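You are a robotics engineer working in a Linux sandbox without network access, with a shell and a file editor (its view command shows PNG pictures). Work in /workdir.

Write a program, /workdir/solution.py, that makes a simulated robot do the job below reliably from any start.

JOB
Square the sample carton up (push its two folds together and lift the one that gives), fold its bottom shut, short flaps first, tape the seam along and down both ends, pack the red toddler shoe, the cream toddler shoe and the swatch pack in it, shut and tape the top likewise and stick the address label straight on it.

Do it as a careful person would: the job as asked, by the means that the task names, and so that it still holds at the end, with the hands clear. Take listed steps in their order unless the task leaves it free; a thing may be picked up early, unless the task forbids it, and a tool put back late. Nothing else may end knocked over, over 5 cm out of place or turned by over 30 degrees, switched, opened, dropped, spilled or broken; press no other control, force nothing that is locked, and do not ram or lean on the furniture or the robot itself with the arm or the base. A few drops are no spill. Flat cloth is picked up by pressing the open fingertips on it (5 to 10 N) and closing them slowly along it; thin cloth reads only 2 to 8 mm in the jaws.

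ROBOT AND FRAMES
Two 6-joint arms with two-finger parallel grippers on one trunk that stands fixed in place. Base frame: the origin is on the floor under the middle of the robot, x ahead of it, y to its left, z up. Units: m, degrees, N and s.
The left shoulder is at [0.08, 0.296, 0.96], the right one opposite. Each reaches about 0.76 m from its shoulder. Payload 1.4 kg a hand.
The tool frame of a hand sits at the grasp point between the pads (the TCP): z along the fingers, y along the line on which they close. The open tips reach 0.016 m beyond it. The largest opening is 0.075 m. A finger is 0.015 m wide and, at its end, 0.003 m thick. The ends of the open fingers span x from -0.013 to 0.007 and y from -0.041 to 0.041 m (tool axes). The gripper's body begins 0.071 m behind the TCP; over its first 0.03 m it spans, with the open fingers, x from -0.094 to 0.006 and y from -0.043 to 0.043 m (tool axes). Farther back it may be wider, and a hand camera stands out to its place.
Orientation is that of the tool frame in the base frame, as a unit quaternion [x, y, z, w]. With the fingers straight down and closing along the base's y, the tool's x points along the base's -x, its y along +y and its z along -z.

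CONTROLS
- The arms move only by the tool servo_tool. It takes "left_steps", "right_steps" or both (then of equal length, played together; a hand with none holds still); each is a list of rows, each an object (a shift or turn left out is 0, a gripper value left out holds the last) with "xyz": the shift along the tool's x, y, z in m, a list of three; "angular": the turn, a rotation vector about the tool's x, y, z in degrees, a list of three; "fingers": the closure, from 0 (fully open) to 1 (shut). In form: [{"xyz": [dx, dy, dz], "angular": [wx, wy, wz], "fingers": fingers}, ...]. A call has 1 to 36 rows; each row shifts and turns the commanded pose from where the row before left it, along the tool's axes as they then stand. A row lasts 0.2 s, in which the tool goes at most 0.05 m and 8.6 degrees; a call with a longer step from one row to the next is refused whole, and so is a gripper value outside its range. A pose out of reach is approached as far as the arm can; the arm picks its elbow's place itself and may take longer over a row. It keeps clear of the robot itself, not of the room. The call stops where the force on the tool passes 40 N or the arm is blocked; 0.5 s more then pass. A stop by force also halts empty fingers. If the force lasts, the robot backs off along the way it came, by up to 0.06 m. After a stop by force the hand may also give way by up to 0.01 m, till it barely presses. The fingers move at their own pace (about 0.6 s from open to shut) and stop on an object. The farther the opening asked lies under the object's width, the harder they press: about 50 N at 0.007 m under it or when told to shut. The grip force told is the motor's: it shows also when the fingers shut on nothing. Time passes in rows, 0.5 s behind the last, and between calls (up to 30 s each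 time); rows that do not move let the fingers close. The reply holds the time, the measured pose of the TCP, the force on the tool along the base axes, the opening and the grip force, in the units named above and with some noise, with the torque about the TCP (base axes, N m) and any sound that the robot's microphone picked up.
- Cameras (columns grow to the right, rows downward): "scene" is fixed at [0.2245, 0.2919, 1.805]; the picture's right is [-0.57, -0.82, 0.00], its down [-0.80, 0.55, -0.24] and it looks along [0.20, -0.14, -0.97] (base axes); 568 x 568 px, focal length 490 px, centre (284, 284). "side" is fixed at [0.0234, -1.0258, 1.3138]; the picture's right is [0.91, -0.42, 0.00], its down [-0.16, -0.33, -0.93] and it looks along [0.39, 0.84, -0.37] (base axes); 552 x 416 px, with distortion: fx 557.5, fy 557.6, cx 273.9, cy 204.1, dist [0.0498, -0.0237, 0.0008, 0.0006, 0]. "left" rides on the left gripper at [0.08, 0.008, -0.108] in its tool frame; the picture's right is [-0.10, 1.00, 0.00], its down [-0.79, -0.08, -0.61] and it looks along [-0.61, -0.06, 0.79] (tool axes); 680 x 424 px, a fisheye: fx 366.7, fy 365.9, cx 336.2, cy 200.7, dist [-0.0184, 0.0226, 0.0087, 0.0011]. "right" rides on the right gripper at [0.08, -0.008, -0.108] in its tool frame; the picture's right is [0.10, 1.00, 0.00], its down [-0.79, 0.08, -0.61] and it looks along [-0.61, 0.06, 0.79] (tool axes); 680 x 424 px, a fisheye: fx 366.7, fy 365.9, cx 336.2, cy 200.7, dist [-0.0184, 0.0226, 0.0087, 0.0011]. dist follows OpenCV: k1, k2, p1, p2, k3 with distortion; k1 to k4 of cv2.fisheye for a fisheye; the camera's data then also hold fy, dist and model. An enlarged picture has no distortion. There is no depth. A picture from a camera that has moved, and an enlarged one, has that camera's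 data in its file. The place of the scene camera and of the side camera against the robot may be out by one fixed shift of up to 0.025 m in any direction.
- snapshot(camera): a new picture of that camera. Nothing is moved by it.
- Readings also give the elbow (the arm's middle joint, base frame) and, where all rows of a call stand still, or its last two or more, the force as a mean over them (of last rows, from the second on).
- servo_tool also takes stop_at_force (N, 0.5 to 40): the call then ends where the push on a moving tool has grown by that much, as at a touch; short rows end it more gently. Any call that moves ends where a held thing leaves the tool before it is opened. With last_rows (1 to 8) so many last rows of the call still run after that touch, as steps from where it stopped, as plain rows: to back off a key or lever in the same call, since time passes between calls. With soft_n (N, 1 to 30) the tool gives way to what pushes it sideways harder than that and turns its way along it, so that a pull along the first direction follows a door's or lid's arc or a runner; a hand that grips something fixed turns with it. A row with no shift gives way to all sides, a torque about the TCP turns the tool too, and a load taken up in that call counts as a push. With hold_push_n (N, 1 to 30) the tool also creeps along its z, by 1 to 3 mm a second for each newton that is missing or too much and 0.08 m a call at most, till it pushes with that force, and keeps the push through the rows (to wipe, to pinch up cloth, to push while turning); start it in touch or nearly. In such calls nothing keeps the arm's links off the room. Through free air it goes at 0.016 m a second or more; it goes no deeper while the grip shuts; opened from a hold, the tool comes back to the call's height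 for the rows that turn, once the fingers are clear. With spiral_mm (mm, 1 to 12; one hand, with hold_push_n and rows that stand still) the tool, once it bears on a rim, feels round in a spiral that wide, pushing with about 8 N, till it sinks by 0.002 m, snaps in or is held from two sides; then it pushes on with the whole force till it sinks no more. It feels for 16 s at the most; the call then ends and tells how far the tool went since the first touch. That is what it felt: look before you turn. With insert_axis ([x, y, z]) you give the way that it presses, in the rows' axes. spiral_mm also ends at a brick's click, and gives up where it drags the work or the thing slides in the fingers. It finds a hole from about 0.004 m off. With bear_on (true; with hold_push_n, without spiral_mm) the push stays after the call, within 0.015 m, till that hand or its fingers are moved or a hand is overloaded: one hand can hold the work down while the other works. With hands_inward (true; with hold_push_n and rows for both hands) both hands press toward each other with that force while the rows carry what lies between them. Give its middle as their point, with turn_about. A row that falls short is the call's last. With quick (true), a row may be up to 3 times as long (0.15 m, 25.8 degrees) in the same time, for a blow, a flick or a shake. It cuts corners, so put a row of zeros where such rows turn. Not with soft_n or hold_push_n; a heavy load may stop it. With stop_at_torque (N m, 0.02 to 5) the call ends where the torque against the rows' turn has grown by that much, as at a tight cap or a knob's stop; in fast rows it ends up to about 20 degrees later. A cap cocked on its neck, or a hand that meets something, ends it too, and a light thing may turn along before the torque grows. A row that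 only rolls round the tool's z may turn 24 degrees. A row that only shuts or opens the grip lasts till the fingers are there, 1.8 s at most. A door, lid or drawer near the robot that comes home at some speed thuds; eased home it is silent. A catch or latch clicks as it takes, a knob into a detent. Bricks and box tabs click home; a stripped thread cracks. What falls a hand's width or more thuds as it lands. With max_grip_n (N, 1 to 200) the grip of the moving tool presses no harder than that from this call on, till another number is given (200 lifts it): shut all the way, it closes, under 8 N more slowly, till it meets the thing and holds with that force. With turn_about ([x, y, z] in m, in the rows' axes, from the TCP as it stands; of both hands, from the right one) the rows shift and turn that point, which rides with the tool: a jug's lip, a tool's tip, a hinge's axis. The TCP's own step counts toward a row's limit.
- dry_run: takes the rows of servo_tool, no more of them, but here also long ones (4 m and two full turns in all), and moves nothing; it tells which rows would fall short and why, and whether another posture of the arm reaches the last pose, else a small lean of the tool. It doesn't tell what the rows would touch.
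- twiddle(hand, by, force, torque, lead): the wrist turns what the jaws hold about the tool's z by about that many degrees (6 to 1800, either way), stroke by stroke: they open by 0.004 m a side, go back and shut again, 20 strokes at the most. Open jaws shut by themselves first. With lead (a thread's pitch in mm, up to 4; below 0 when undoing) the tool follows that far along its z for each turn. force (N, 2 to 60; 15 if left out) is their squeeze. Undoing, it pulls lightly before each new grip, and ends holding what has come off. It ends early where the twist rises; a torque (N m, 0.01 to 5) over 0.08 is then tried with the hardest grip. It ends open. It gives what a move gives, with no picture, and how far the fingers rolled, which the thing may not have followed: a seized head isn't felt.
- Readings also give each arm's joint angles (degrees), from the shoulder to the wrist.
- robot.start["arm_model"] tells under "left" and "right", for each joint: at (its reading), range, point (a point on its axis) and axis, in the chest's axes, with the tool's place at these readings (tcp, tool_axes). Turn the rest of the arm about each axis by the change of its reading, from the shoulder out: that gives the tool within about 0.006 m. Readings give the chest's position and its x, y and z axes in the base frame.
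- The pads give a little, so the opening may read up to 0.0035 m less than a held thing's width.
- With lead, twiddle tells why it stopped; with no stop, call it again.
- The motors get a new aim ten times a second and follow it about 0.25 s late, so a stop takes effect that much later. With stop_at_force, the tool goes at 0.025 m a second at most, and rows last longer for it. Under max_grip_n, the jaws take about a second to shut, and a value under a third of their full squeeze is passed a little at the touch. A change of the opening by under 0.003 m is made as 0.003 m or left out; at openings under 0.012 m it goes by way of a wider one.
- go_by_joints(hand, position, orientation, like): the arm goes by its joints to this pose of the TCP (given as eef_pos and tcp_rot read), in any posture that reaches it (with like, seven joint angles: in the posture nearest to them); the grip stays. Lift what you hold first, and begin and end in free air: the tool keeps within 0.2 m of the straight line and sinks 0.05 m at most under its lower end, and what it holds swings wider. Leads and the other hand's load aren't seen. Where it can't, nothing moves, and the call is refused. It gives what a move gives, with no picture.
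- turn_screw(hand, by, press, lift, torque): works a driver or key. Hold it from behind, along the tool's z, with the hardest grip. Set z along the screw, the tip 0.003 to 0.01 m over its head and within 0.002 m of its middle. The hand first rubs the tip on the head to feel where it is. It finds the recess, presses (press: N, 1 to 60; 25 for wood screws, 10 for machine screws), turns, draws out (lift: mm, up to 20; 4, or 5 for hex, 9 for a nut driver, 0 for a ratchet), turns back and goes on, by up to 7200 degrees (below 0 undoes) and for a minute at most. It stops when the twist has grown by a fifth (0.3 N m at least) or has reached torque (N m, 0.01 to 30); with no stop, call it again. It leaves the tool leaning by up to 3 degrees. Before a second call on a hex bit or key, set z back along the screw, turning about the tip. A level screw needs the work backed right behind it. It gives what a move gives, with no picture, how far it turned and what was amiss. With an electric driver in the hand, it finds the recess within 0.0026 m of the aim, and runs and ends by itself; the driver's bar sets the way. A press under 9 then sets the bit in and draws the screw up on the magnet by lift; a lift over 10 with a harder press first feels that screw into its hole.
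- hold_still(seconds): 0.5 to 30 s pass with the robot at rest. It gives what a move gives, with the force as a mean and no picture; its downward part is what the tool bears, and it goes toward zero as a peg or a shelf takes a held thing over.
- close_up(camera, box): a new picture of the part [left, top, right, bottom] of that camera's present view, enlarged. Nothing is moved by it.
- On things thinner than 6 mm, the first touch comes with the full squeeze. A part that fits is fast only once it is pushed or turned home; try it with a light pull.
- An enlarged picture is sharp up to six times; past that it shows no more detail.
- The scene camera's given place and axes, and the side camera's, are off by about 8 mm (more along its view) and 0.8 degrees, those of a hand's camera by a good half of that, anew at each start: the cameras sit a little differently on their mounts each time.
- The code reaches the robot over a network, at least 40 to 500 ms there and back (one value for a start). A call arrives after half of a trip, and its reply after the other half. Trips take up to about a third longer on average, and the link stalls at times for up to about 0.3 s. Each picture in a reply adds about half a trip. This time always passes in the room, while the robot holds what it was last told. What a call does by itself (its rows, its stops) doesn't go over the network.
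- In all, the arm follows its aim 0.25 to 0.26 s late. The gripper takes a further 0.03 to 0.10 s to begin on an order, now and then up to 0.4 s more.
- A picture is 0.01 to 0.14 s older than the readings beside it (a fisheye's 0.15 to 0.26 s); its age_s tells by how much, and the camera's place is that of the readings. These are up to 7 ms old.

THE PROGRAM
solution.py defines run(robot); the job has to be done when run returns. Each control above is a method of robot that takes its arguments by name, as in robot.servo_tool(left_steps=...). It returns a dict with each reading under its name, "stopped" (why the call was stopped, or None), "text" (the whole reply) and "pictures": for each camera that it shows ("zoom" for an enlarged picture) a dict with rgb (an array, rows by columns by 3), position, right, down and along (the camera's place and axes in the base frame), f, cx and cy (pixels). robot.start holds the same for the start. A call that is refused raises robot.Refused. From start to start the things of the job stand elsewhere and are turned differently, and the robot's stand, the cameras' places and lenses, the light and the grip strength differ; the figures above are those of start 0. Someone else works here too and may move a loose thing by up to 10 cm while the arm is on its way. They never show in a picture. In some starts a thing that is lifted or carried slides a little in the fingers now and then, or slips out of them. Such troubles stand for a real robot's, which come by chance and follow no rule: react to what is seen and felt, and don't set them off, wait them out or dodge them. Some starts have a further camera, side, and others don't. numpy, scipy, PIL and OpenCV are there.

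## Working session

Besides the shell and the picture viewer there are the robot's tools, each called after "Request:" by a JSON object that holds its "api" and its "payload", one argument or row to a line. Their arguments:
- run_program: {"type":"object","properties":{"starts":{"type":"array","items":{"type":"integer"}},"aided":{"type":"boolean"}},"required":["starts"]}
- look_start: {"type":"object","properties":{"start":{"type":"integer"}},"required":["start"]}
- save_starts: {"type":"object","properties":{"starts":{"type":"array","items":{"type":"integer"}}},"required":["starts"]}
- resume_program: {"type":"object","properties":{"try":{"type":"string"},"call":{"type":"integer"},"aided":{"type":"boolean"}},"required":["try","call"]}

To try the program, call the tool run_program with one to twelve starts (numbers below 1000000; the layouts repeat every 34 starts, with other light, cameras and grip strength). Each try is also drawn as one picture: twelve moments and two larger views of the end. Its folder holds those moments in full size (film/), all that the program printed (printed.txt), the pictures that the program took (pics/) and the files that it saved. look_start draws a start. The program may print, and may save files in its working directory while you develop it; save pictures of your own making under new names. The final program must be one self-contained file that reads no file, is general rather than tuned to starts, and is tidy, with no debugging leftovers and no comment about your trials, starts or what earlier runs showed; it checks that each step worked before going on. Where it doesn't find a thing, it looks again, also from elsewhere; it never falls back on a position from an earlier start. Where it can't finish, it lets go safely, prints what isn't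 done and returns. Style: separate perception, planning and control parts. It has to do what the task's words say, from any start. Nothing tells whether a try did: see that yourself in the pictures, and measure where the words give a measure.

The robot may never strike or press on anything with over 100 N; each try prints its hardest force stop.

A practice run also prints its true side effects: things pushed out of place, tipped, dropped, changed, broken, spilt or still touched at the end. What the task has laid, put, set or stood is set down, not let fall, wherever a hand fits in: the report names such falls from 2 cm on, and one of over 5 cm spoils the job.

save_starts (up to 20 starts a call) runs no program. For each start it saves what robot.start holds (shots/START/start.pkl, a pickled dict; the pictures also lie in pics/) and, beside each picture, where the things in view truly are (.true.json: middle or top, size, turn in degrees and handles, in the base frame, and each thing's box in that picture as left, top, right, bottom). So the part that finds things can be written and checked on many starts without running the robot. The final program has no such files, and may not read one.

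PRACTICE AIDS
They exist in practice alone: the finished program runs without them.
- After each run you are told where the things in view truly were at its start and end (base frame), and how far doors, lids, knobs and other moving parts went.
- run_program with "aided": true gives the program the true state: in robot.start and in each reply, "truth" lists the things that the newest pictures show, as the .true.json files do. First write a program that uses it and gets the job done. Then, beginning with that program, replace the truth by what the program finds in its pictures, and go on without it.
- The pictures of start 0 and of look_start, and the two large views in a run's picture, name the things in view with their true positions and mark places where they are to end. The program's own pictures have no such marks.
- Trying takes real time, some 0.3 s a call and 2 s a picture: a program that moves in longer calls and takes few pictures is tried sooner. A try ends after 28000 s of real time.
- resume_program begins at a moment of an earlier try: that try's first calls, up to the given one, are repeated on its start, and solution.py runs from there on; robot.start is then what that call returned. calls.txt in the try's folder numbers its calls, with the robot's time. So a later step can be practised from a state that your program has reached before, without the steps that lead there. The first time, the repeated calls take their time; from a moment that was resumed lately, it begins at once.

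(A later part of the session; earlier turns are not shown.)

```bash
cd /workdir && wc -l src/*.py dev/h.py && cat mk.sh && cat src/a_geometry.py
```

```text
   340 src/a_geometry.py
   430 src/b_perception.py
   620 src/c_planning.py
   161 src/d_control.py
   348 src/e_job.py
   114 dev/h.py
  2013 total
#!/bin/bash
cd /workdir; (cat src/[a-e]_*.py; echo "RES='$RES'.split(); STOP=${STOP:-99}; HELP=${HELP:-1}; SHOTS=${SHOTS:-1}; RETRY=${RETRY:-0}"; cat dev/h.py $EXTRA) > solution.py && python3 -m py_compile solution.py
"""Erects, packs, tapes and labels the sample carton with two soft arms.

Parts: GEOMETRY (frames, arm and work models), PERCEPTION (what the pictures show),
PLANNING (hand paths and their rating), CONTROL (driving the arms) and JOB (the steps and their checks).
Lengths are in m, angles in degrees, forces in N.
"""
import copy
import itertools
import math
from dataclasses import dataclass, field, replace
from functools import partial

import cv2
import numpy as np
from scipy.ndimage import map_coordinates
from scipy.optimize import least_squares
from scipy.spatial.transform import Rotation

# ======================================================================================================
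# GEOMETRY
# ======================================================================================================

ZERO = np.zeros(3)
EYE = np.eye(3)
AHEAD, LEFTWARD, UP = EYE
TABLE = 0.74


class Trouble(Exception):
    """A step did not work out."""


def unit(vector):
    vector = np.asarray(vector, float)
    return vector / np.linalg.norm(vector)


def cos_sin(degrees):
    return math.cos(math.radians(degrees)), math.sin(math.radians(degrees))


def wrap(degrees, period=360):
    return (degrees + period / 2) % period - period / 2


def heading_of(vector):
    return math.degrees(math.atan2(vector[1], vector[0]))


def at_height(point, z):
    return np.array([point[0], point[1], z])


def turn(axis, degrees):
    """Rotation matrix about an axis, or a stack of them for an array of angles."""
    x, y, z = unit(axis)
    cross = np.array([[0, -z, y], [z, 0, -x], [-y, x, 0]])
    angle = np.radians(degrees)[..., None, None]
    return EYE + np.sin(angle) * cross + (1 - np.cos(angle)) * (cross @ cross)


def yaw(degrees):
    c, s = cos_sin(degrees)
    return np.array([[c, -s, 0], [s, c, 0], [0, 0, 1]])


def rotvec(matrix):
    return np.degrees(Rotation.from_matrix(matrix).as_rotvec())


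def from_rotvec(degrees):
    return Rotation.from_rotvec(np.radians(degrees)).as_matrix()


def angle_between(first, second):
    return math.degrees(math.acos(np.clip((np.sum(first * second) - 1) / 2, -1, 1)))


def slerp(first, second, share):
    return first @ from_rotvec(rotvec(first.T @ second) * share)


def tool_axes(z, x=None, y=None):
    """Tool orientation with the fingers along z and its x or y axis as near as can be to the one given."""
    z = unit(z)
    x = unit(np.cross(y, z)) if x is None else unit(x - z * np.dot(x, z))
    return np.column_stack([x, np.cross(z, x), z])


@dataclass
class Box:
    centre: np.ndarray
    axes: np.ndarray
    half: tuple

    def distance(self, points):
        """Signed distance of points from the box."""
        beyond = np.abs((points - self.centre) @ self.axes) - self.half
        return np.linalg.norm(beyond.clip(0), axis=-1) + beyond.max(-1).clip(None, 0)

    def corners(self):
        signs = np.array(list(itertools.product((-1, 1), repeat=3)))
        return self.centre + (signs * self.half) @ self.axes.T


# --- The arms ---

SIDE = {'left': 1, 'right': -1}
JOINT_LOW = np.array([-148, -88, 2, -88, 2, -118.0])
JOINT_HIGH = np.array([173, 118, 175, 88, 178, 118.0])
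SHOULDER_OFFSET, UPPER_ARM, FOREARM, FOREARM_CRANK, WRIST_LINK = 0.02, 0.264, 0.25224, 13.76, 0.0739
WRIST_TO_TCP = np.array([0.0441, 0, 0.1664])
TIPS = np.array([0, 0, 0.016])
FULL_OPENING = 0.075


def arm_base(hand):
    return np.array([0.06, 0.3 * SIDE[hand], 0.96])


def forward(hand, joints):
    """TCP, tool axes, elbow and end of the forearm for one or many sets of joint angles."""
    side = SIDE[hand]
    q = np.moveaxis(np.asarray(joints, float), -1, 0)
    swing = turn(UP, -side * q[0])
    out = swing[..., 0]

    def link(pitch):
        pitch = np.radians(pitch)[..., None]
        return out * np.sin(pitch) + UP * np.cos(pitch)

    elbow = arm_base(hand) + out * SHOULDER_OFFSET + UPPER_ARM * link(q[1])
    forearm_end = elbow + FOREARM * link(q[1] + q[2] - FOREARM_CRANK)
    pitch = q[1] + q[2] + q[3]
    axes = swing @ turn(LEFTWARD, pitch) @ turn(AHEAD, side * (90 - q[4])) @ turn(UP, -side * q[5])
    return forearm_end + WRIST_LINK * link(pitch) + axes @ WRIST_TO_TCP, axes, elbow, forearm_end


def inverse(hand, tcp, axes):
    """Joint angles for one or many tool poses, and how many degrees they keep from the arm's limits."""
    side = SIDE[hand]
    wrist = tcp - axes @ WRIST_TO_TCP - arm_base(hand)
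    swing = np.degrees(np.arctan2(wrist[..., 1], wrist[..., 0]))
    local = turn(UP, -swing) @ axes
    x, z = local[..., 0], local[..., 2]
    pitch = (np.arctan2(z[..., 0], z[..., 2]) + np.pi / 4) % (2 * np.pi) - np.pi / 4
    unrolled = np.stack([np.cos(pitch), 0 * pitch, -np.sin(pitch)], -1)
    roll = np.arctan2((x * np.cross(z, unrolled)).sum(-1), (x * unrolled).sum(-1))
    out = np.hypot(wrist[..., 0], wrist[..., 1]) - SHOULDER_OFFSET - WRIST_LINK * np.sin(pitch)
    rise = wrist[..., 2] - WRIST_LINK * np.cos(pitch)
    reach = np.hypot(out, rise)
    bend = np.arccos(np.clip((reach ** 2 - UPPER_ARM ** 2 - FOREARM ** 2) / (2 * UPPER_ARM * FOREARM), -1, 0.998))
    shoulder = np.arctan2(out, rise) - np.arctan2(FOREARM * np.sin(bend), UPPER_ARM + FOREARM * np.cos(bend))
    elbow = bend + math.radians(FOREARM_CRANK)
    sideways = np.pi / 2 + side * np.arcsin(np.clip(z[..., 1], -1, 1))
    joints = np.degrees(np.stack([0 * roll, shoulder, elbow, pitch - shoulder - elbow, sideways, -side * roll], -1))
    joints[..., 0] = -side * swing
    slack = np.minimum(joints - JOINT_LOW, JOINT_HIGH - joints).min(-1)
    return joints, np.minimum(slack, (UPPER_ARM + FOREARM - 0.003 - reach) * 800)


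def jacobian(hand, joints):
    """Motion of the tool (m and rad, base axes) for each radian of each joint."""
    tcp, axes, _, _ = forward(hand, joints + np.vstack([np.zeros(6), np.eye(6) * 0.01]))
    return np.vstack([(tcp[1:] - tcp[0]).T, np.radians(rotvec(axes[1:] @ axes[0].T)).T]) / math.radians(0.01)


@dataclass(frozen=True)
class Aim:
    """Brings the tool's point `at` to `point`, pushing there and bearing a weight that acts at `weight_at`."""
    point: np.ndarray
    axes: np.ndarray
    opening: float = 0.0
    push: np.ndarray = field(default_factory=ZERO.copy)
    at: np.ndarray = field(default_factory=TIPS.copy)
    weight: float = 0.0
    weight_at: np.ndarray = field(default_factory=ZERO.copy)

    @property
    def tcp(self):
        return self.point - self.axes @ self.at

    def shifted(self, by, **changes):
        return replace(self, point=self.point + by, **changes)

    def toward(self, goal, share):
        start = self.tcp + self.axes @ goal.at
        return replace(goal, point=start + (goal.point - start) * share, axes=slerp(self.axes, goal.axes, share),
                       push=self.push + (goal.push - self.push) * share,
                       weight=self.weight + (goal.weight - self.weight) * share)


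# --- The carton ---

LENGTH, WIDTH, HEIGHT, FLAP, BOARD = 0.24, 0.17, 0.101, 0.0855, 0.0036
OPEN, SHUT = (0, 0), (90, 90)


@dataclass(frozen=True)
class Placed:
    """Something that stands on the table; `along` is its long side."""
    centre: np.ndarray
    heading: float

    @property
    def axes(self):
        return yaw(self.heading)

    @property
    def along(self):
        return self.axes[:, 0]

    @property
    def across(self):
        return self.axes[:, 1]

    def spot(self, along, across, z):
        return at_height(self.centre + self.along * along + self.across * across, z)

    def moved(self, dx, dy, turned=0):
        return replace(self, centre=self.centre + (dx, dy, 0), heading=self.heading + turned)

    def block(self, along, across, low, high):
        """The box that spans these ranges in the thing's own axes, with heights over the table."""
        return Box(self.spot(sum(along) / 2, sum(across) / 2, TABLE + (low + high) / 2), self.axes,
                   ((along[1] - along[0]) / 2, (across[1] - across[0]) / 2, (high - low) / 2))


class FlatCarton(Placed):
    """The carton before it is squared up; `along` runs from the fold that stays down to the one that gives."""
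    HALF = (LENGTH + WIDTH) / 2

    def boxes(self):
        half, slot, deep = self.HALF, WIDTH - self.HALF, HEIGHT / 2 + FLAP
        return [self.block((-half, half), (-HEIGHT / 2, HEIGHT / 2), 0.002, 0.011),
                self.block((0.003 - half, -slot - 0.003), (-deep, deep), 0, BOARD),
                self.block((slot + 0.003, half - 0.003), (-deep, deep), 0.010, 0.010 + BOARD)]


@dataclass(frozen=True)
class Carton(Placed):
    """The squared carton; `along` runs from the left hand's end to the right hand's.

    `upper` and `lower` hold the angles of the (short, long) flaps; while the carton lies, `upper` is its near end.
    """
    upper: tuple = OPEN
    lower: tuple = OPEN
    lying: bool = False
    shear: float = 0.0

    @property
    def middle(self):
        if self.lying:
            return at_height(self.centre, TABLE + WIDTH / 2 * cos_sin(self.shear)[0] + BOARD)
        return at_height(self.centre, TABLE + HEIGHT / 2 + (FLAP if self.lower == OPEN else BOARD / 2))

    @property
    def balance_point(self):
        """The empty carton's centre of weight, which lies toward its open end."""
        return self.middle + (-self.across if self.lying else UP) * 0.013 * ((self.upper == OPEN) - (self.lower == OPEN))

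    @property
    def rim(self):
        """Height of the upper long flaps' creases."""
        return self.middle[2] + HEIGHT / 2

    @property
    def top(self):
        return self.rim + BOARD / 2

    def tipped(self):
        """The carton after a quarter turn in which its near side goes up."""
        if self.lying:
            return replace(self, lying=False)
        return replace(self, lying=True, upper=self.lower, lower=self.upper, shear=0.0)

    def boxes(self):
        side, tube = (UP, -self.across) if self.lying else (self.across, UP)
        side = turn(tube, self.shear) @ side
        panels = []
        for kind, run, size, offset in ((0, side, WIDTH, self.along * (LENGTH + BOARD) / 2),
                                        (1, self.along, LENGTH, side * (WIDTH + BOARD) / 2)):
            crease = HEIGHT / 2 - BOARD * (1 - kind)
            for sign in (1, -1):
                wall = self.middle + sign * offset
                inward = np.cross(tube, run) * (sign if kind == 0 else -sign)
                panels.append(Box(wall, np.column_stack([run, tube, inward]), (size / 2, crease, BOARD / 2)))
                for end, angles in ((tube, self.upper), (-tube, self.lower)):
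                    c, s = cos_sin(angles[kind])
                    out = end * c + inward * s
                    panels.append(Box(wall + end * crease + out * FLAP / 2, np.column_stack([run, out, inward * c - end * s]),
                                      (size / 2 - 0.003, FLAP / 2, BOARD / 2)))
        return panels


# --- The other things ---

class Gun(Placed):
    """The tape gun lying on its side, head first; the points below are taken from its middle."""
    MID_HEIGHT = 0.029
    HANDLE, ROLL, ROLLER = np.array([[-0.0935, -0.0175, 0], [0.026, 0.007, 0], [0.141, -0.050, 0]])
    ROLL_RADIUS, ROLLER_RADIUS = 0.0555, 0.012
    WEIGHT, WEIGHT_AT = 5.4, np.array([0.02, 0, 0])

    @property
    def middle(self):
        return at_height(self.centre, TABLE + self.MID_HEIGHT)

    def handle(self):
        return [Box(self.middle + self.axes @ self.HANDLE, self.axes, (0.0615, 0.0095, 0.014))]

    def boxes(self):
        roll = [Box(self.middle + self.axes @ self.ROLL, yaw(angle), (self.ROLL_RADIUS, 0.023, self.MID_HEIGHT))
                for angle in (0, 45, 90, 135)]
        return self.handle() + roll + [self.block((0.08, 0.154), (-0.063, 0.0), 0, 0.058)]


class Shoe(Placed):
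    SIZE, GRIPPED = (0.141, 0.05, 0.045), 0.038

    def boxes(self):
        length, width, height = self.SIZE
        return [self.block((-length / 2, length / 2), (-width / 2, width / 2), 0, height)]


class Swatch(Shoe):
    SIZE, GRIPPED = (0.075, 0.046, 0.025), 0.045


class Label(Placed):
    """The label; on its feeder, `along` points to the end that stands out."""
    HALF = (0.057, 0.038)
    FEEDER_HEIGHT = 0.075

    def sheet(self):
        return [Box(self.centre, self.axes, (*self.HALF, 0.0002))]

    def boxes(self):
        return self.sheet() + [self.block((-0.086, 0.034), (-0.06, 0.06), 0, self.FEEDER_HEIGHT)]
```

```bash
cd /workdir && cat src/b_perception.py
```

```text
# ======================================================================================================
# PERCEPTION
# ======================================================================================================

BOX_EDGES = [(a, a + bit) for a in range(8) for bit in (1, 2, 4) if not a & bit]


class View:
    """A picture with its camera."""

    def __init__(self, picture):
        self.rgb = np.asarray(picture['rgb'], np.uint8)
        self.origin = np.array(picture['position'], float)
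        self.axes = np.column_stack([picture['right'], picture['down'], picture['along']])
        self.focus = np.array([picture['f'], picture.get('fy', picture['f'])], float)
        self.middle = np.array([picture['cx'], picture['cy']], float) - 0.5
        self.fisheye = picture['dist'] if picture.get('model') == 'fisheye' else None

    def placed(self, origin, axes):
        view = copy.copy(self)
        view.origin, view.axes = origin, axes
        return view

    def project(self, points):
        local = (np.asarray(points) - self.origin) @ self.axes
        if self.fisheye is None:
            return self.middle + self.focus * local[..., :2] / local[..., 2:]
        radius = np.linalg.norm(local[..., :2], axis=-1, keepdims=True) + 1e-9
        angle = np.arctan2(radius, local[..., 2:]).clip(0, 1.4)
        angle = angle * np.polyval([*self.fisheye[::-1], 1], angle ** 2)
        return self.middle + self.focus * local[..., :2] * angle / radius

    def on_level(self, pixels, z):
        """Where the rays through pixels of an undistorted picture meet the level z."""
        flat = (np.asarray(pixels, float) - self.middle) / self.focus
        rays = np.concatenate([flat, np.ones_like(flat[..., :1])], -1) @ self.axes.T
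        return self.origin + rays * (z - self.origin[2]) / rays[..., 2:]

    def pixel_size(self, point):
        return np.linalg.norm(point - self.origin, axis=-1) / self.focus[0]

    def shows(self, pixels):
        return ((pixels > 3) & (pixels < np.array(self.rgb.shape[1::-1]) - 4)).all(-1)

    def silhouette(self, boxes):
        image = np.zeros(self.rgb.shape[:2], np.uint8)
        for box in boxes:
            points = self.project(box.corners() if self.fisheye is None else edge_points([box]))
            cv2.fillConvexPoly(image, cv2.convexHull(np.round(points * 16).astype(np.int32)), 1, shift=4)
        return image > 0


def edge_points(boxes, count=10):
    ends = np.array([box.corners() for box in boxes])[:, BOX_EDGES]
    share = ((np.arange(count) + 0.5) / count)[:, None]
    return (ends[:, :, :1] * (1 - share) + ends[:, :, 1:] * share).reshape(-1, 3)


def disc(radius):
    return cv2.getStructuringElement(cv2.MORPH_ELLIPSE, (2 * max(1, round(radius)) + 1,) * 2)


def morph(mask, operation, radius):
    return cv2.morphologyEx(mask.astype(np.uint8), operation, disc(radius)) > 0


def blobs(mask):
    """The connected parts of a mask with their holes filled, largest first."""
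    contours = cv2.findContours(mask.astype(np.uint8), cv2.RETR_EXTERNAL, cv2.CHAIN_APPROX_NONE)[0]
    for contour in sorted(contours, key=cv2.contourArea, reverse=True):
        yield cv2.drawContours(np.zeros(mask.shape, np.uint8), [contour], 0, 1, -1) > 0


def signed_distance(mask):
    inside, outside = (cv2.distanceTransform(part.astype(np.uint8), cv2.DIST_L2, 5) for part in (mask, ~mask))
    return np.where(mask, 0.5 - inside, outside - 0.5).clip(-1000, 1000).astype(float)


def sample(image, pixels):
    return map_coordinates(image, np.moveaxis(pixels[..., ::-1], -1, 0), order=1, mode='nearest')


def outline_of(view, boxes):
    """Which of the boxes' edge points lie on their outline in the view."""
    pixels = view.project(edge_points(boxes))
    return view.shows(pixels) & (sample(signed_distance(view.silhouette(boxes)), pixels) > -1.3)


def table_white(view):
    """The table's colour in a view."""
    spots = np.stack(np.meshgrid(np.arange(0.3, 0.68, 0.01), np.arange(-0.5, 0.55, 0.01), [TABLE]), -1).reshape(-1, 3)
    pixels = view.project(spots)
    columns, rows = pixels[view.shows(pixels)].astype(int).T
    colours = view.rgb[rows, columns].astype(float)
    if len(colours) < 50:
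        raise Trouble('the table is not in view')
    low, high = np.percentile(colours[:, 2], (70, 92))
    return np.median(colours[(colours[:, 2] >= low) & (colours[:, 2] <= high)], axis=0)


class Look:
    """A view with its colours against the table's (how red, yellow and bright) and the part that the arms hide."""

    def __init__(self, view, white, balls=()):
        self.view = view
        level = (cv2.GaussianBlur(view.rgb.astype(np.float32), (0, 0), 0.7) + 2) / (white + 2)
        self.red = np.log(level[..., 0] / level[..., 1])
        self.yellow = np.log(level[..., 1] / level[..., 2])
        self.bright = level[..., 1]
        warm = self.red + self.yellow
        self.brown = (warm > 0.27) & (self.red > 0.3 * self.yellow) & (self.red < 1.5 * self.yellow) & (self.bright > 0.12)
        self.card = self.brown & (warm < 0.85) & (self.bright > 0.2)
        self.reddish = (self.red > 0.35) & (self.yellow < 0.35 * self.red)
        self.blue = (self.yellow < -0.2) & (self.red < 0.05)
        self.dark = (self.bright < 0.45) & (np.abs(self.red) + np.abs(self.yellow) < 0.3) | (self.bright < 0.1)
        hidden = np.zeros(self.red.shape, np.uint8)
        for ball in balls:
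            centre = np.clip(view.project(ball[:3]), -1e5, 1e5).astype(int)
            cv2.circle(hidden, tuple(centre.tolist()), int((ball[3] + 0.012) / view.pixel_size(ball[:3])), 1, -1)
        self.hidden = hidden > 0

    def patches(self, mask, z, least=0.0):
        """Each connected part of a mask, with the rectangle that it covers on the level z: (part, place, length, width)."""
        for part in blobs(mask):
            contour = max(cv2.findContours(part.astype(np.uint8), cv2.RETR_EXTERNAL, cv2.CHAIN_APPROX_NONE)[0], key=len)
            points = self.view.on_level(contour[:, 0], z)[:, :2].astype(np.float32)
            if cv2.contourArea(points) < least:
                return
            centre, size, angle = cv2.minAreaRect(points * 1000)
            place = Placed(np.array([centre[0] / 1000, centre[1] / 1000, z]), angle + 90 * (size[1] > size[0]))
            yield part, place, max(size) / 1000, min(size) / 1000

    def clean(self, mask, specks=0.0, gaps=0.0):
        """A mask without specks and gaps up to these radii."""
        size = (self.view.origin[2] - TABLE - 0.05) / self.view.focus[0]
        if specks:
            mask = morph(mask, cv2.MORPH_OPEN, specks / size)
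        return morph(mask, cv2.MORPH_CLOSE, gaps / size) if gaps else mask

    def at(self, image, points):
        return sample(image.astype(float), self.view.project(np.array(points)))

    def fit(self, mask, model, count, reach=0.012):
        """Fits the outline of model(x), a list of boxes, to a mask; gives x and the share of the outline that agrees."""
        distance, x = signed_distance(mask), np.zeros(count)
        size = self.view.pixel_size(model(x)[0].centre)
        for scale in (reach, reach / 3, 0.0015):
            outline = outline_of(self.view, model(x))
            seen = outline & (self.at(self.hidden, edge_points(model(x))) < 0.5)
            if seen.sum() <= 0.45 * outline.sum():
                return x, 0.0

            def misfit(x):
                return self.at(distance, edge_points(model(x))[seen]) * size / scale

            x = least_squares(lambda x: np.r_[misfit(x), 0.02 * x], x, loss='cauchy', max_nfev=15, ftol=1e-3).x
        agrees = np.abs(misfit(x)) < 2.2
        slopes = np.array([misfit(x + step) - misfit(x - step) for step in np.eye(count)[:2] * 2])[:, agrees] * 1.5 / 4
        return x, float(agrees.mean()) * (np.linalg.eigvalsh(slopes @ slopes.T)[0] > 3)


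def nudged(thing, x):
    """A thing shifted by x[0] and x[1] mm and turned by x[2] degrees."""
    return thing.moved(x[0] / 1000, x[1] / 1000, x[2])


def in_reach(place):
    return 0.15 < place.centre[0] < 0.78 and abs(place.centre[1]) < 0.68


def find_flat_carton(look):
    mask = look.clean(look.card, 0.002, 0.005)
    for _, place, length, width in look.patches(look.clean(mask, 0.02), TABLE + 0.01, 0.05):
        if abs(length - 2 * FlatCarton.HALF) < 0.04 and abs(width - HEIGHT - 2 * FLAP) < 0.04:
            def slot_brightness(flat):
                return min(look.at(look.bright, [flat.spot(along, across, TABLE + 0.012) for across in (-0.11, -0.08, 0.08, 0.11)]).mean()
                           for along in WIDTH - flat.HALF + np.arange(-0.02, 0.02, 0.001))

            flat = min((FlatCarton(place.centre, wrap(place.heading + half)) for half in (0, 180)), key=slot_brightness)
            x, agreement = look.fit(mask, lambda x: nudged(flat, x).boxes(), 3)
            if agreement > 0.6:
                return nudged(flat, x)
    return None


def find_carton(look, expected):
    """The flat or squared carton, in the state and roughly at the place expected."""
    sheared = isinstance(expected, Carton) and expected.lower == OPEN
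    mask = look.clean(look.brown if isinstance(expected, Carton) else look.card, 0.002, 0.005)
    mask = np.any([part for part, *_ in look.patches(mask, TABLE, 0.003)] or [mask], axis=0)

    def varied(start, x):
        return replace(nudged(start, x), shear=start.shear + x[3]) if sheared else nudged(start, x)

    def middle(image):
        return look.view.on_level(np.argwhere(image).mean(0)[::-1], TABLE + 0.1)

    bulk = next(blobs(look.clean(mask, 0.03)), None)
    if bulk is None:
        return None
    dx, dy, _ = middle(bulk) - middle(look.view.silhouette(expected.boxes()))
    for start in [expected] + [expected.moved(dx, dy, turned) for turned in (0, 15, -15, 35, -35, 60, -60, 90)]:
        x, agreement = look.fit(mask, lambda x: varied(start, x).boxes(), 3 + sheared)
        covered = look.view.silhouette(varied(start, x).boxes()) & ~look.hidden
        if agreement > 0.62 and mask[covered].mean() > 0.9:
            return varied(start, x)
    return None


def find_gun(look):
    parts = [patch for patch in look.patches(look.clean(look.reddish, 0.002), TABLE + 0.04, 0.001) if in_reach(patch[1])]
    hubs = [place for _, place, length, width in parts if 0.06 < width and length < 0.095]
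    for (part, place, length, width), hub in itertools.product(parts, hubs):
        ahead, aside, _ = (hub.centre - place.centre) @ place.axes
        if 0.09 < length < 0.15 and width < 0.04 and 0.09 < abs(ahead) < 0.15 and 0.005 < aside * np.sign(ahead) < 0.045:
            heading = wrap(place.heading + 180 * (ahead < 0))
            gun = Gun(place.centre - yaw(heading) @ Gun.HANDLE, heading)
            x, agreement = look.fit(part, lambda x: nudged(gun, x).handle(), 3, reach=0.006)
            if agreement > 0.6:
                return nudged(gun, x)
    return None


def as_shoe(look, mask, mark=None):
    """The part of a mask that has the size of a shoe and covers the mark."""
    for part, place, length, width in look.patches(mask, TABLE + 0.02, 0.0035):
        if 0.125 < length < 0.16 and 0.041 < width < 0.068 and in_reach(place) and (mark is None or part[mark].mean() > 0.8):
            points = look.view.on_level(np.argwhere(part)[:, ::-1], TABLE + 0.02)[:, :2]
            shoe = Shoe(place.centre, heading_of(np.linalg.eigh(np.cov(points.T))[1][:, 1]))
            return replace(shoe, centre=shoe.centre + shoe.across * ((points.mean(0) - shoe.centre[:2]) @ shoe.across[:2]))
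    return None


def find_red_shoe(look):
    upper = look.reddish & (look.yellow < -0.03)
    insole = look.brown & look.clean(upper, gaps=0.025)
    return as_shoe(look, look.clean(look.clean(upper | insole, gaps=0.004), 0.004))


def find_cream_shoe(look):
    """Its brown insole tells where it is; a little more yellow than the table, or a sharp edge, tells its outline."""
    yellow = cv2.GaussianBlur(look.yellow, (0, 0), 1.5)
    edge = np.abs(cv2.GaussianBlur(look.bright, (0, 0), 3) - look.bright)
    for insole, place, length, width in look.patches(look.clean(look.brown, 0.002, 0.002), TABLE + 0.025, 0.0005):
        rim = morph(insole, cv2.MORPH_DILATE, 0.008 / look.view.pixel_size(place.centre)) & ~insole
        if length < 0.095 and width < 0.045 and length > 1.6 * width and in_reach(place) and look.reddish[rim].mean() < 0.1:
            table = np.median(look.at(yellow, place.centre + turn(UP, np.arange(0, 360, 10)) @ (0.07, 0, 0)))
            for step, sharp in itertools.product((0.04, 0.03, 0.055, 0.022), (0.06, 0.035)):
                shoe = as_shoe(look, look.clean(np.any(list(itertools.islice(blobs(look.clean(
                    (yellow > table + step) | (edge > sharp) | insole, gaps=0.002)), 12)), axis=0), 0.007), insole)
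                if shoe:
                    return shoe
    return None


def find_swatch(look):
    """The pack is blue at both ends of its white band."""
    mask = look.clean(look.blue, 0.002)
    ends = [patch for patch in look.patches(mask, TABLE + Swatch.SIZE[2], 0.0003) if in_reach(patch[1]) and patch[2] < 0.09]
    for first, second in itertools.combinations_with_replacement(ends, 2):
        hull = cv2.convexHull(np.argwhere(first[0] | second[0])[:, ::-1].astype(np.int32))
        both = cv2.fillConvexPoly(np.zeros(mask.shape, np.uint8), hull, 1)
        _, place, length, width = next(look.patches(both, TABLE + Swatch.SIZE[2]))
        if abs(length - Swatch.SIZE[0]) < 0.012 and abs(width - Swatch.SIZE[1]) < 0.012:
            return Swatch(place.centre, place.heading)
    return None


def find_label_on_feeder(look):
    """The label is the bright tongue that reaches into the dark top of the feeder."""
    top = TABLE + Label.FEEDER_HEIGHT
    dark = look.clean(look.dark, 0.004)
    for part, place, length, width in look.patches(dark, top, 0.004):
        if not (length < 0.19 and width > 0.1 and in_reach(place)):
            continue
        hull = cv2.fillConvexPoly(np.zeros(dark.shape, np.uint8), cv2.convexHull(np.argwhere(part)[:, ::-1].astype(np.int32)), 1)
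        for _, tongue, _, _ in look.patches(look.clean((hull > 0) & ~part, 0.01), top, 0.004):
            labels = [Label(tongue.centre, wrap(tongue.heading + quarter)) for quarter in (0, 90, 180, 270)]
            label = min(labels, key=lambda label: look.at(part, [label.spot(out, aside, top) for out in (0.046, 0.051, 0.056)
                                                                 for aside in (-0.02, 0, 0.02)]).mean())
            label = replace(label, centre=label.spot(0.012, 0, top))
            free_end = look.view.silhouette([label.block((0.025, 0.1), (-0.07, 0.07), 0.074, 0.076)])
            shown = copy.copy(look)
            shown.hidden = look.hidden | free_end
            x, agreement = shown.fit(~part, lambda x: nudged(label, x).sheet(), 3, reach=0.006)
            if agreement > 0.75:
                return nudged(label, x)
    return None


def find_label_on_carton(look, expected):
    white = (look.red + look.yellow < 0.1) & (look.bright > 0.6)
    mask = look.clean(look.clean(white, gaps=0.004), 0.004)
    x, agreement = look.fit(mask, lambda x: nudged(expected, x).sheet(), 3)
    return nudged(expected, x) if agreement > 0.55 else None


def find_table_edge(look):
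    """The table's front edge, as x = slope * y + offset."""
    xs, ys = np.arange(0.55, 0.1, -0.004), np.arange(-0.26, 0.1, 0.02)
    covered = look.clean((look.bright > 0.62) | look.brown | look.reddish, gaps=0.01)
    ends = np.array([xs[np.argmin(np.r_[look.at(covered, [(x, y, TABLE) for x in xs[:-1]]) > 0.5, False])] for y in ys])
    slope = np.median((ends[8:] - ends[:-8]) / (ys[8:] - ys[:-8]))
    return slope, np.median(ends - slope * ys)


def taped(look, middle, run, aside, spots):
    """For spots along a line on the carton: whether they differ in colour from the bare card at both sides."""
    def colour(spot, offsets):
        points = [middle + run * (spot + along) + aside * offset for along in (-0.003, 0.003) for offset in offsets]
        return np.array([np.median(look.at(image, points)) for image in (look.red, look.yellow, 0.5 * np.log(look.bright))])

    return [bool(np.linalg.norm(colour(spot, (-0.012, -0.008, 0.008, 0.012)) - colour(spot, (-0.05, -0.042, 0.042, 0.05))) > 0.06)
            for spot in spots]


def find_fingertips(looks, camera):
    """The open fingertips in a hand's camera (placed in the tool frame): the top of what is dark in all of its looks."""
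    fingers = morph(np.max([look.bright for look in looks], axis=0) < 0.42, cv2.MORPH_OPEN, 1)
    expected = camera.project(Calibration.FINGERTIPS)
    rows, columns = np.nonzero(np.any([part for part in itertools.islice(blobs(fingers), 2) if part[-60:].any()] or [fingers], axis=0))
    tips = []
    for column, _ in expected:
        near = np.abs(columns - column) < 70
        if not near.any():
            return None
        end = near & (rows < rows[near].min() + 3)
        tips.append((columns[end].mean(), rows[near].min() - 0.5))
    return np.array(tips) if np.abs(tips - expected).max() < 65 else None


class Calibration:
    """Finds the errors of the arms' readings and of the cameras' places from the flat carton's outline in many looks."""
    FINGERTIPS = np.array([[0.005, -0.039, 0.016], [0.005, 0.039, 0.016]])
    FLAT_SPREAD = [0.03, 0.03, 3]
    SCENE_SPREAD = [0.014] * 3 + [0.6] * 3
    HAND_SPREAD = [0.8, 0.8, 0.8, 2.5, 2.5, 2.5] + [0.006] * 3 + [0.005, 0.005, 0.011] + [0.4] * 3

    def __init__(self, flat, scene_look, hand_looks):
        """hand_looks holds for each hand a list of (look, joint angles)."""
        self.start, self.scene_look, self.hand_looks = flat, scene_look, hand_looks
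        self.spread = np.array(self.FLAT_SPREAD + self.SCENE_SPREAD + self.HAND_SPREAD * 2)
        self.cameras, self.tips = {}, {}
        for hand, looks in hand_looks.items():
            view, (tcp, axes, _, _) = looks[0][0].view, forward(hand, looks[0][1])
            self.cameras[hand] = view.placed(axes.T @ (view.origin - tcp), axes.T @ view.axes)
            self.tips[hand] = find_fingertips([look for look, _ in looks], self.cameras[hand])
        self.looks = [scene_look] + [look for hand in SIDE for look, _ in hand_looks[hand]]
        self._unpack(np.zeros(len(self.spread)))
        self.distances = [signed_distance(self._carton_mask(look)) for look in self.looks]

    def _carton_mask(self, look):
        expected = look.view.silhouette(self.start.boxes())
        mask = morph(morph(look.card, cv2.MORPH_OPEN, 3), cv2.MORPH_CLOSE, 5)
        return np.any([part for part in itertools.islice(blobs(mask), 4) if expected[part].mean() > 0.4] or [mask], axis=0)

    def _unpack(self, x):
        flat, scene, *hands = np.split(x * self.spread, (3, 9, 24))
        self.flat = self.start.moved(*flat)
        self.scene_error = scene[:3], from_rotvec(scene[3:])
        view = self.scene_look.view
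        self.views = [view.placed(view.origin + scene[:3], self.scene_error[1] @ view.axes)]
        self.arm_error, self.mount_error, self.tip_misfit = {}, {}, []
        for hand, values in zip(SIDE, hands):
            offsets, shift, slide, twist = np.split(values, (6, 9, 12))
            self.arm_error[hand] = offsets, shift
            camera = self.cameras[hand]
            camera = camera.placed(camera.origin + camera.axes @ slide, camera.axes @ from_rotvec(twist))
            self.mount_error[hand] = camera.origin - self.cameras[hand].origin, camera.axes @ self.cameras[hand].axes.T
            tcps, frames, _, _ = forward(hand, np.array([joints for _, joints in self.hand_looks[hand]]) + offsets)
            self.views += [camera.placed(tcp + shift + axes @ camera.origin, axes @ camera.axes) for tcp, axes in zip(tcps, frames)]
            if self.tips[hand] is not None:
                self.tip_misfit.append((camera.project(self.FINGERTIPS) - self.tips[hand]).ravel() / 3)

    def solve(self):
        """Sets flat, scene_error, arm_error and mount_error; gives the share of all outlines that agrees."""
        x = np.zeros(len(self.spread))
        covers = [signed_distance(morph(look.dark, cv2.MORPH_OPEN, 5) | look.hidden) for look in self.looks]
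        for scale in (40, 20, 8, 3, 1.5):
            points = edge_points(self.flat.boxes())
            chosen = [outline_of(view, self.flat.boxes()) & (sample(cover, view.project(points)) > min(scale, 15) + 3)
                      for view, cover in zip(self.views, covers)]

            def misfit(x):
                self._unpack(x)
                points = edge_points(self.flat.boxes())
                return np.concatenate([sample(distance, view.project(points[seen]))
                                       for view, distance, seen in zip(self.views, self.distances, chosen)])

            def residuals(x):
                off = misfit(x)
                return np.concatenate([0.25 * off / np.sqrt(1 + (off / scale) ** 2) / max(1, scale / 4), *self.tip_misfit, x])

            x = least_squares(residuals, x, max_nfev=8, ftol=2e-3).x
            off = misfit(x)
        return float(np.mean(np.abs(off) < 2.5))



class Eyes:
    """Takes the pictures, with the measured errors of the cameras' places taken out."""

    def __init__(self, robot):
        self.robot = robot
        self.scene = View(robot.start['pictures']['scene'])
        self.white = table_white(self.scene)
        self.scene_error = ZERO, EYE
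        self.mount_error = {hand: (ZERO, EYE) for hand in SIDE}

    def overview(self, balls):
        self.scene = View(self.robot.snapshot(camera='scene')['pictures']['scene'])
        self.white = table_white(self.scene)
        return Look(self._righted(self.scene), self.white, balls)

    def zoom(self, centre, radius, balls):
        view = self._righted(self.scene)
        middle, half = view.project(centre), radius / view.pixel_size(centre)
        size = np.array(view.rgb.shape[1::-1])
        box = np.r_[np.clip(middle - half, 0, size - 20), np.clip(middle + half, 20, size)].round().astype(int)
        return Look(self._righted(View(self.robot.close_up(camera='scene', box=box.tolist())['pictures']['zoom'])), self.white, balls)

    def as_read(self, hand):
        """A hand camera's look, from where the readings put it."""
        view = View(self.robot.snapshot(camera=hand)['pictures'][hand])
        return Look(view, table_white(view))

    def _righted(self, view):
        shift, twist = self.scene_error
        return view.placed(view.origin + shift, twist @ view.axes)
```

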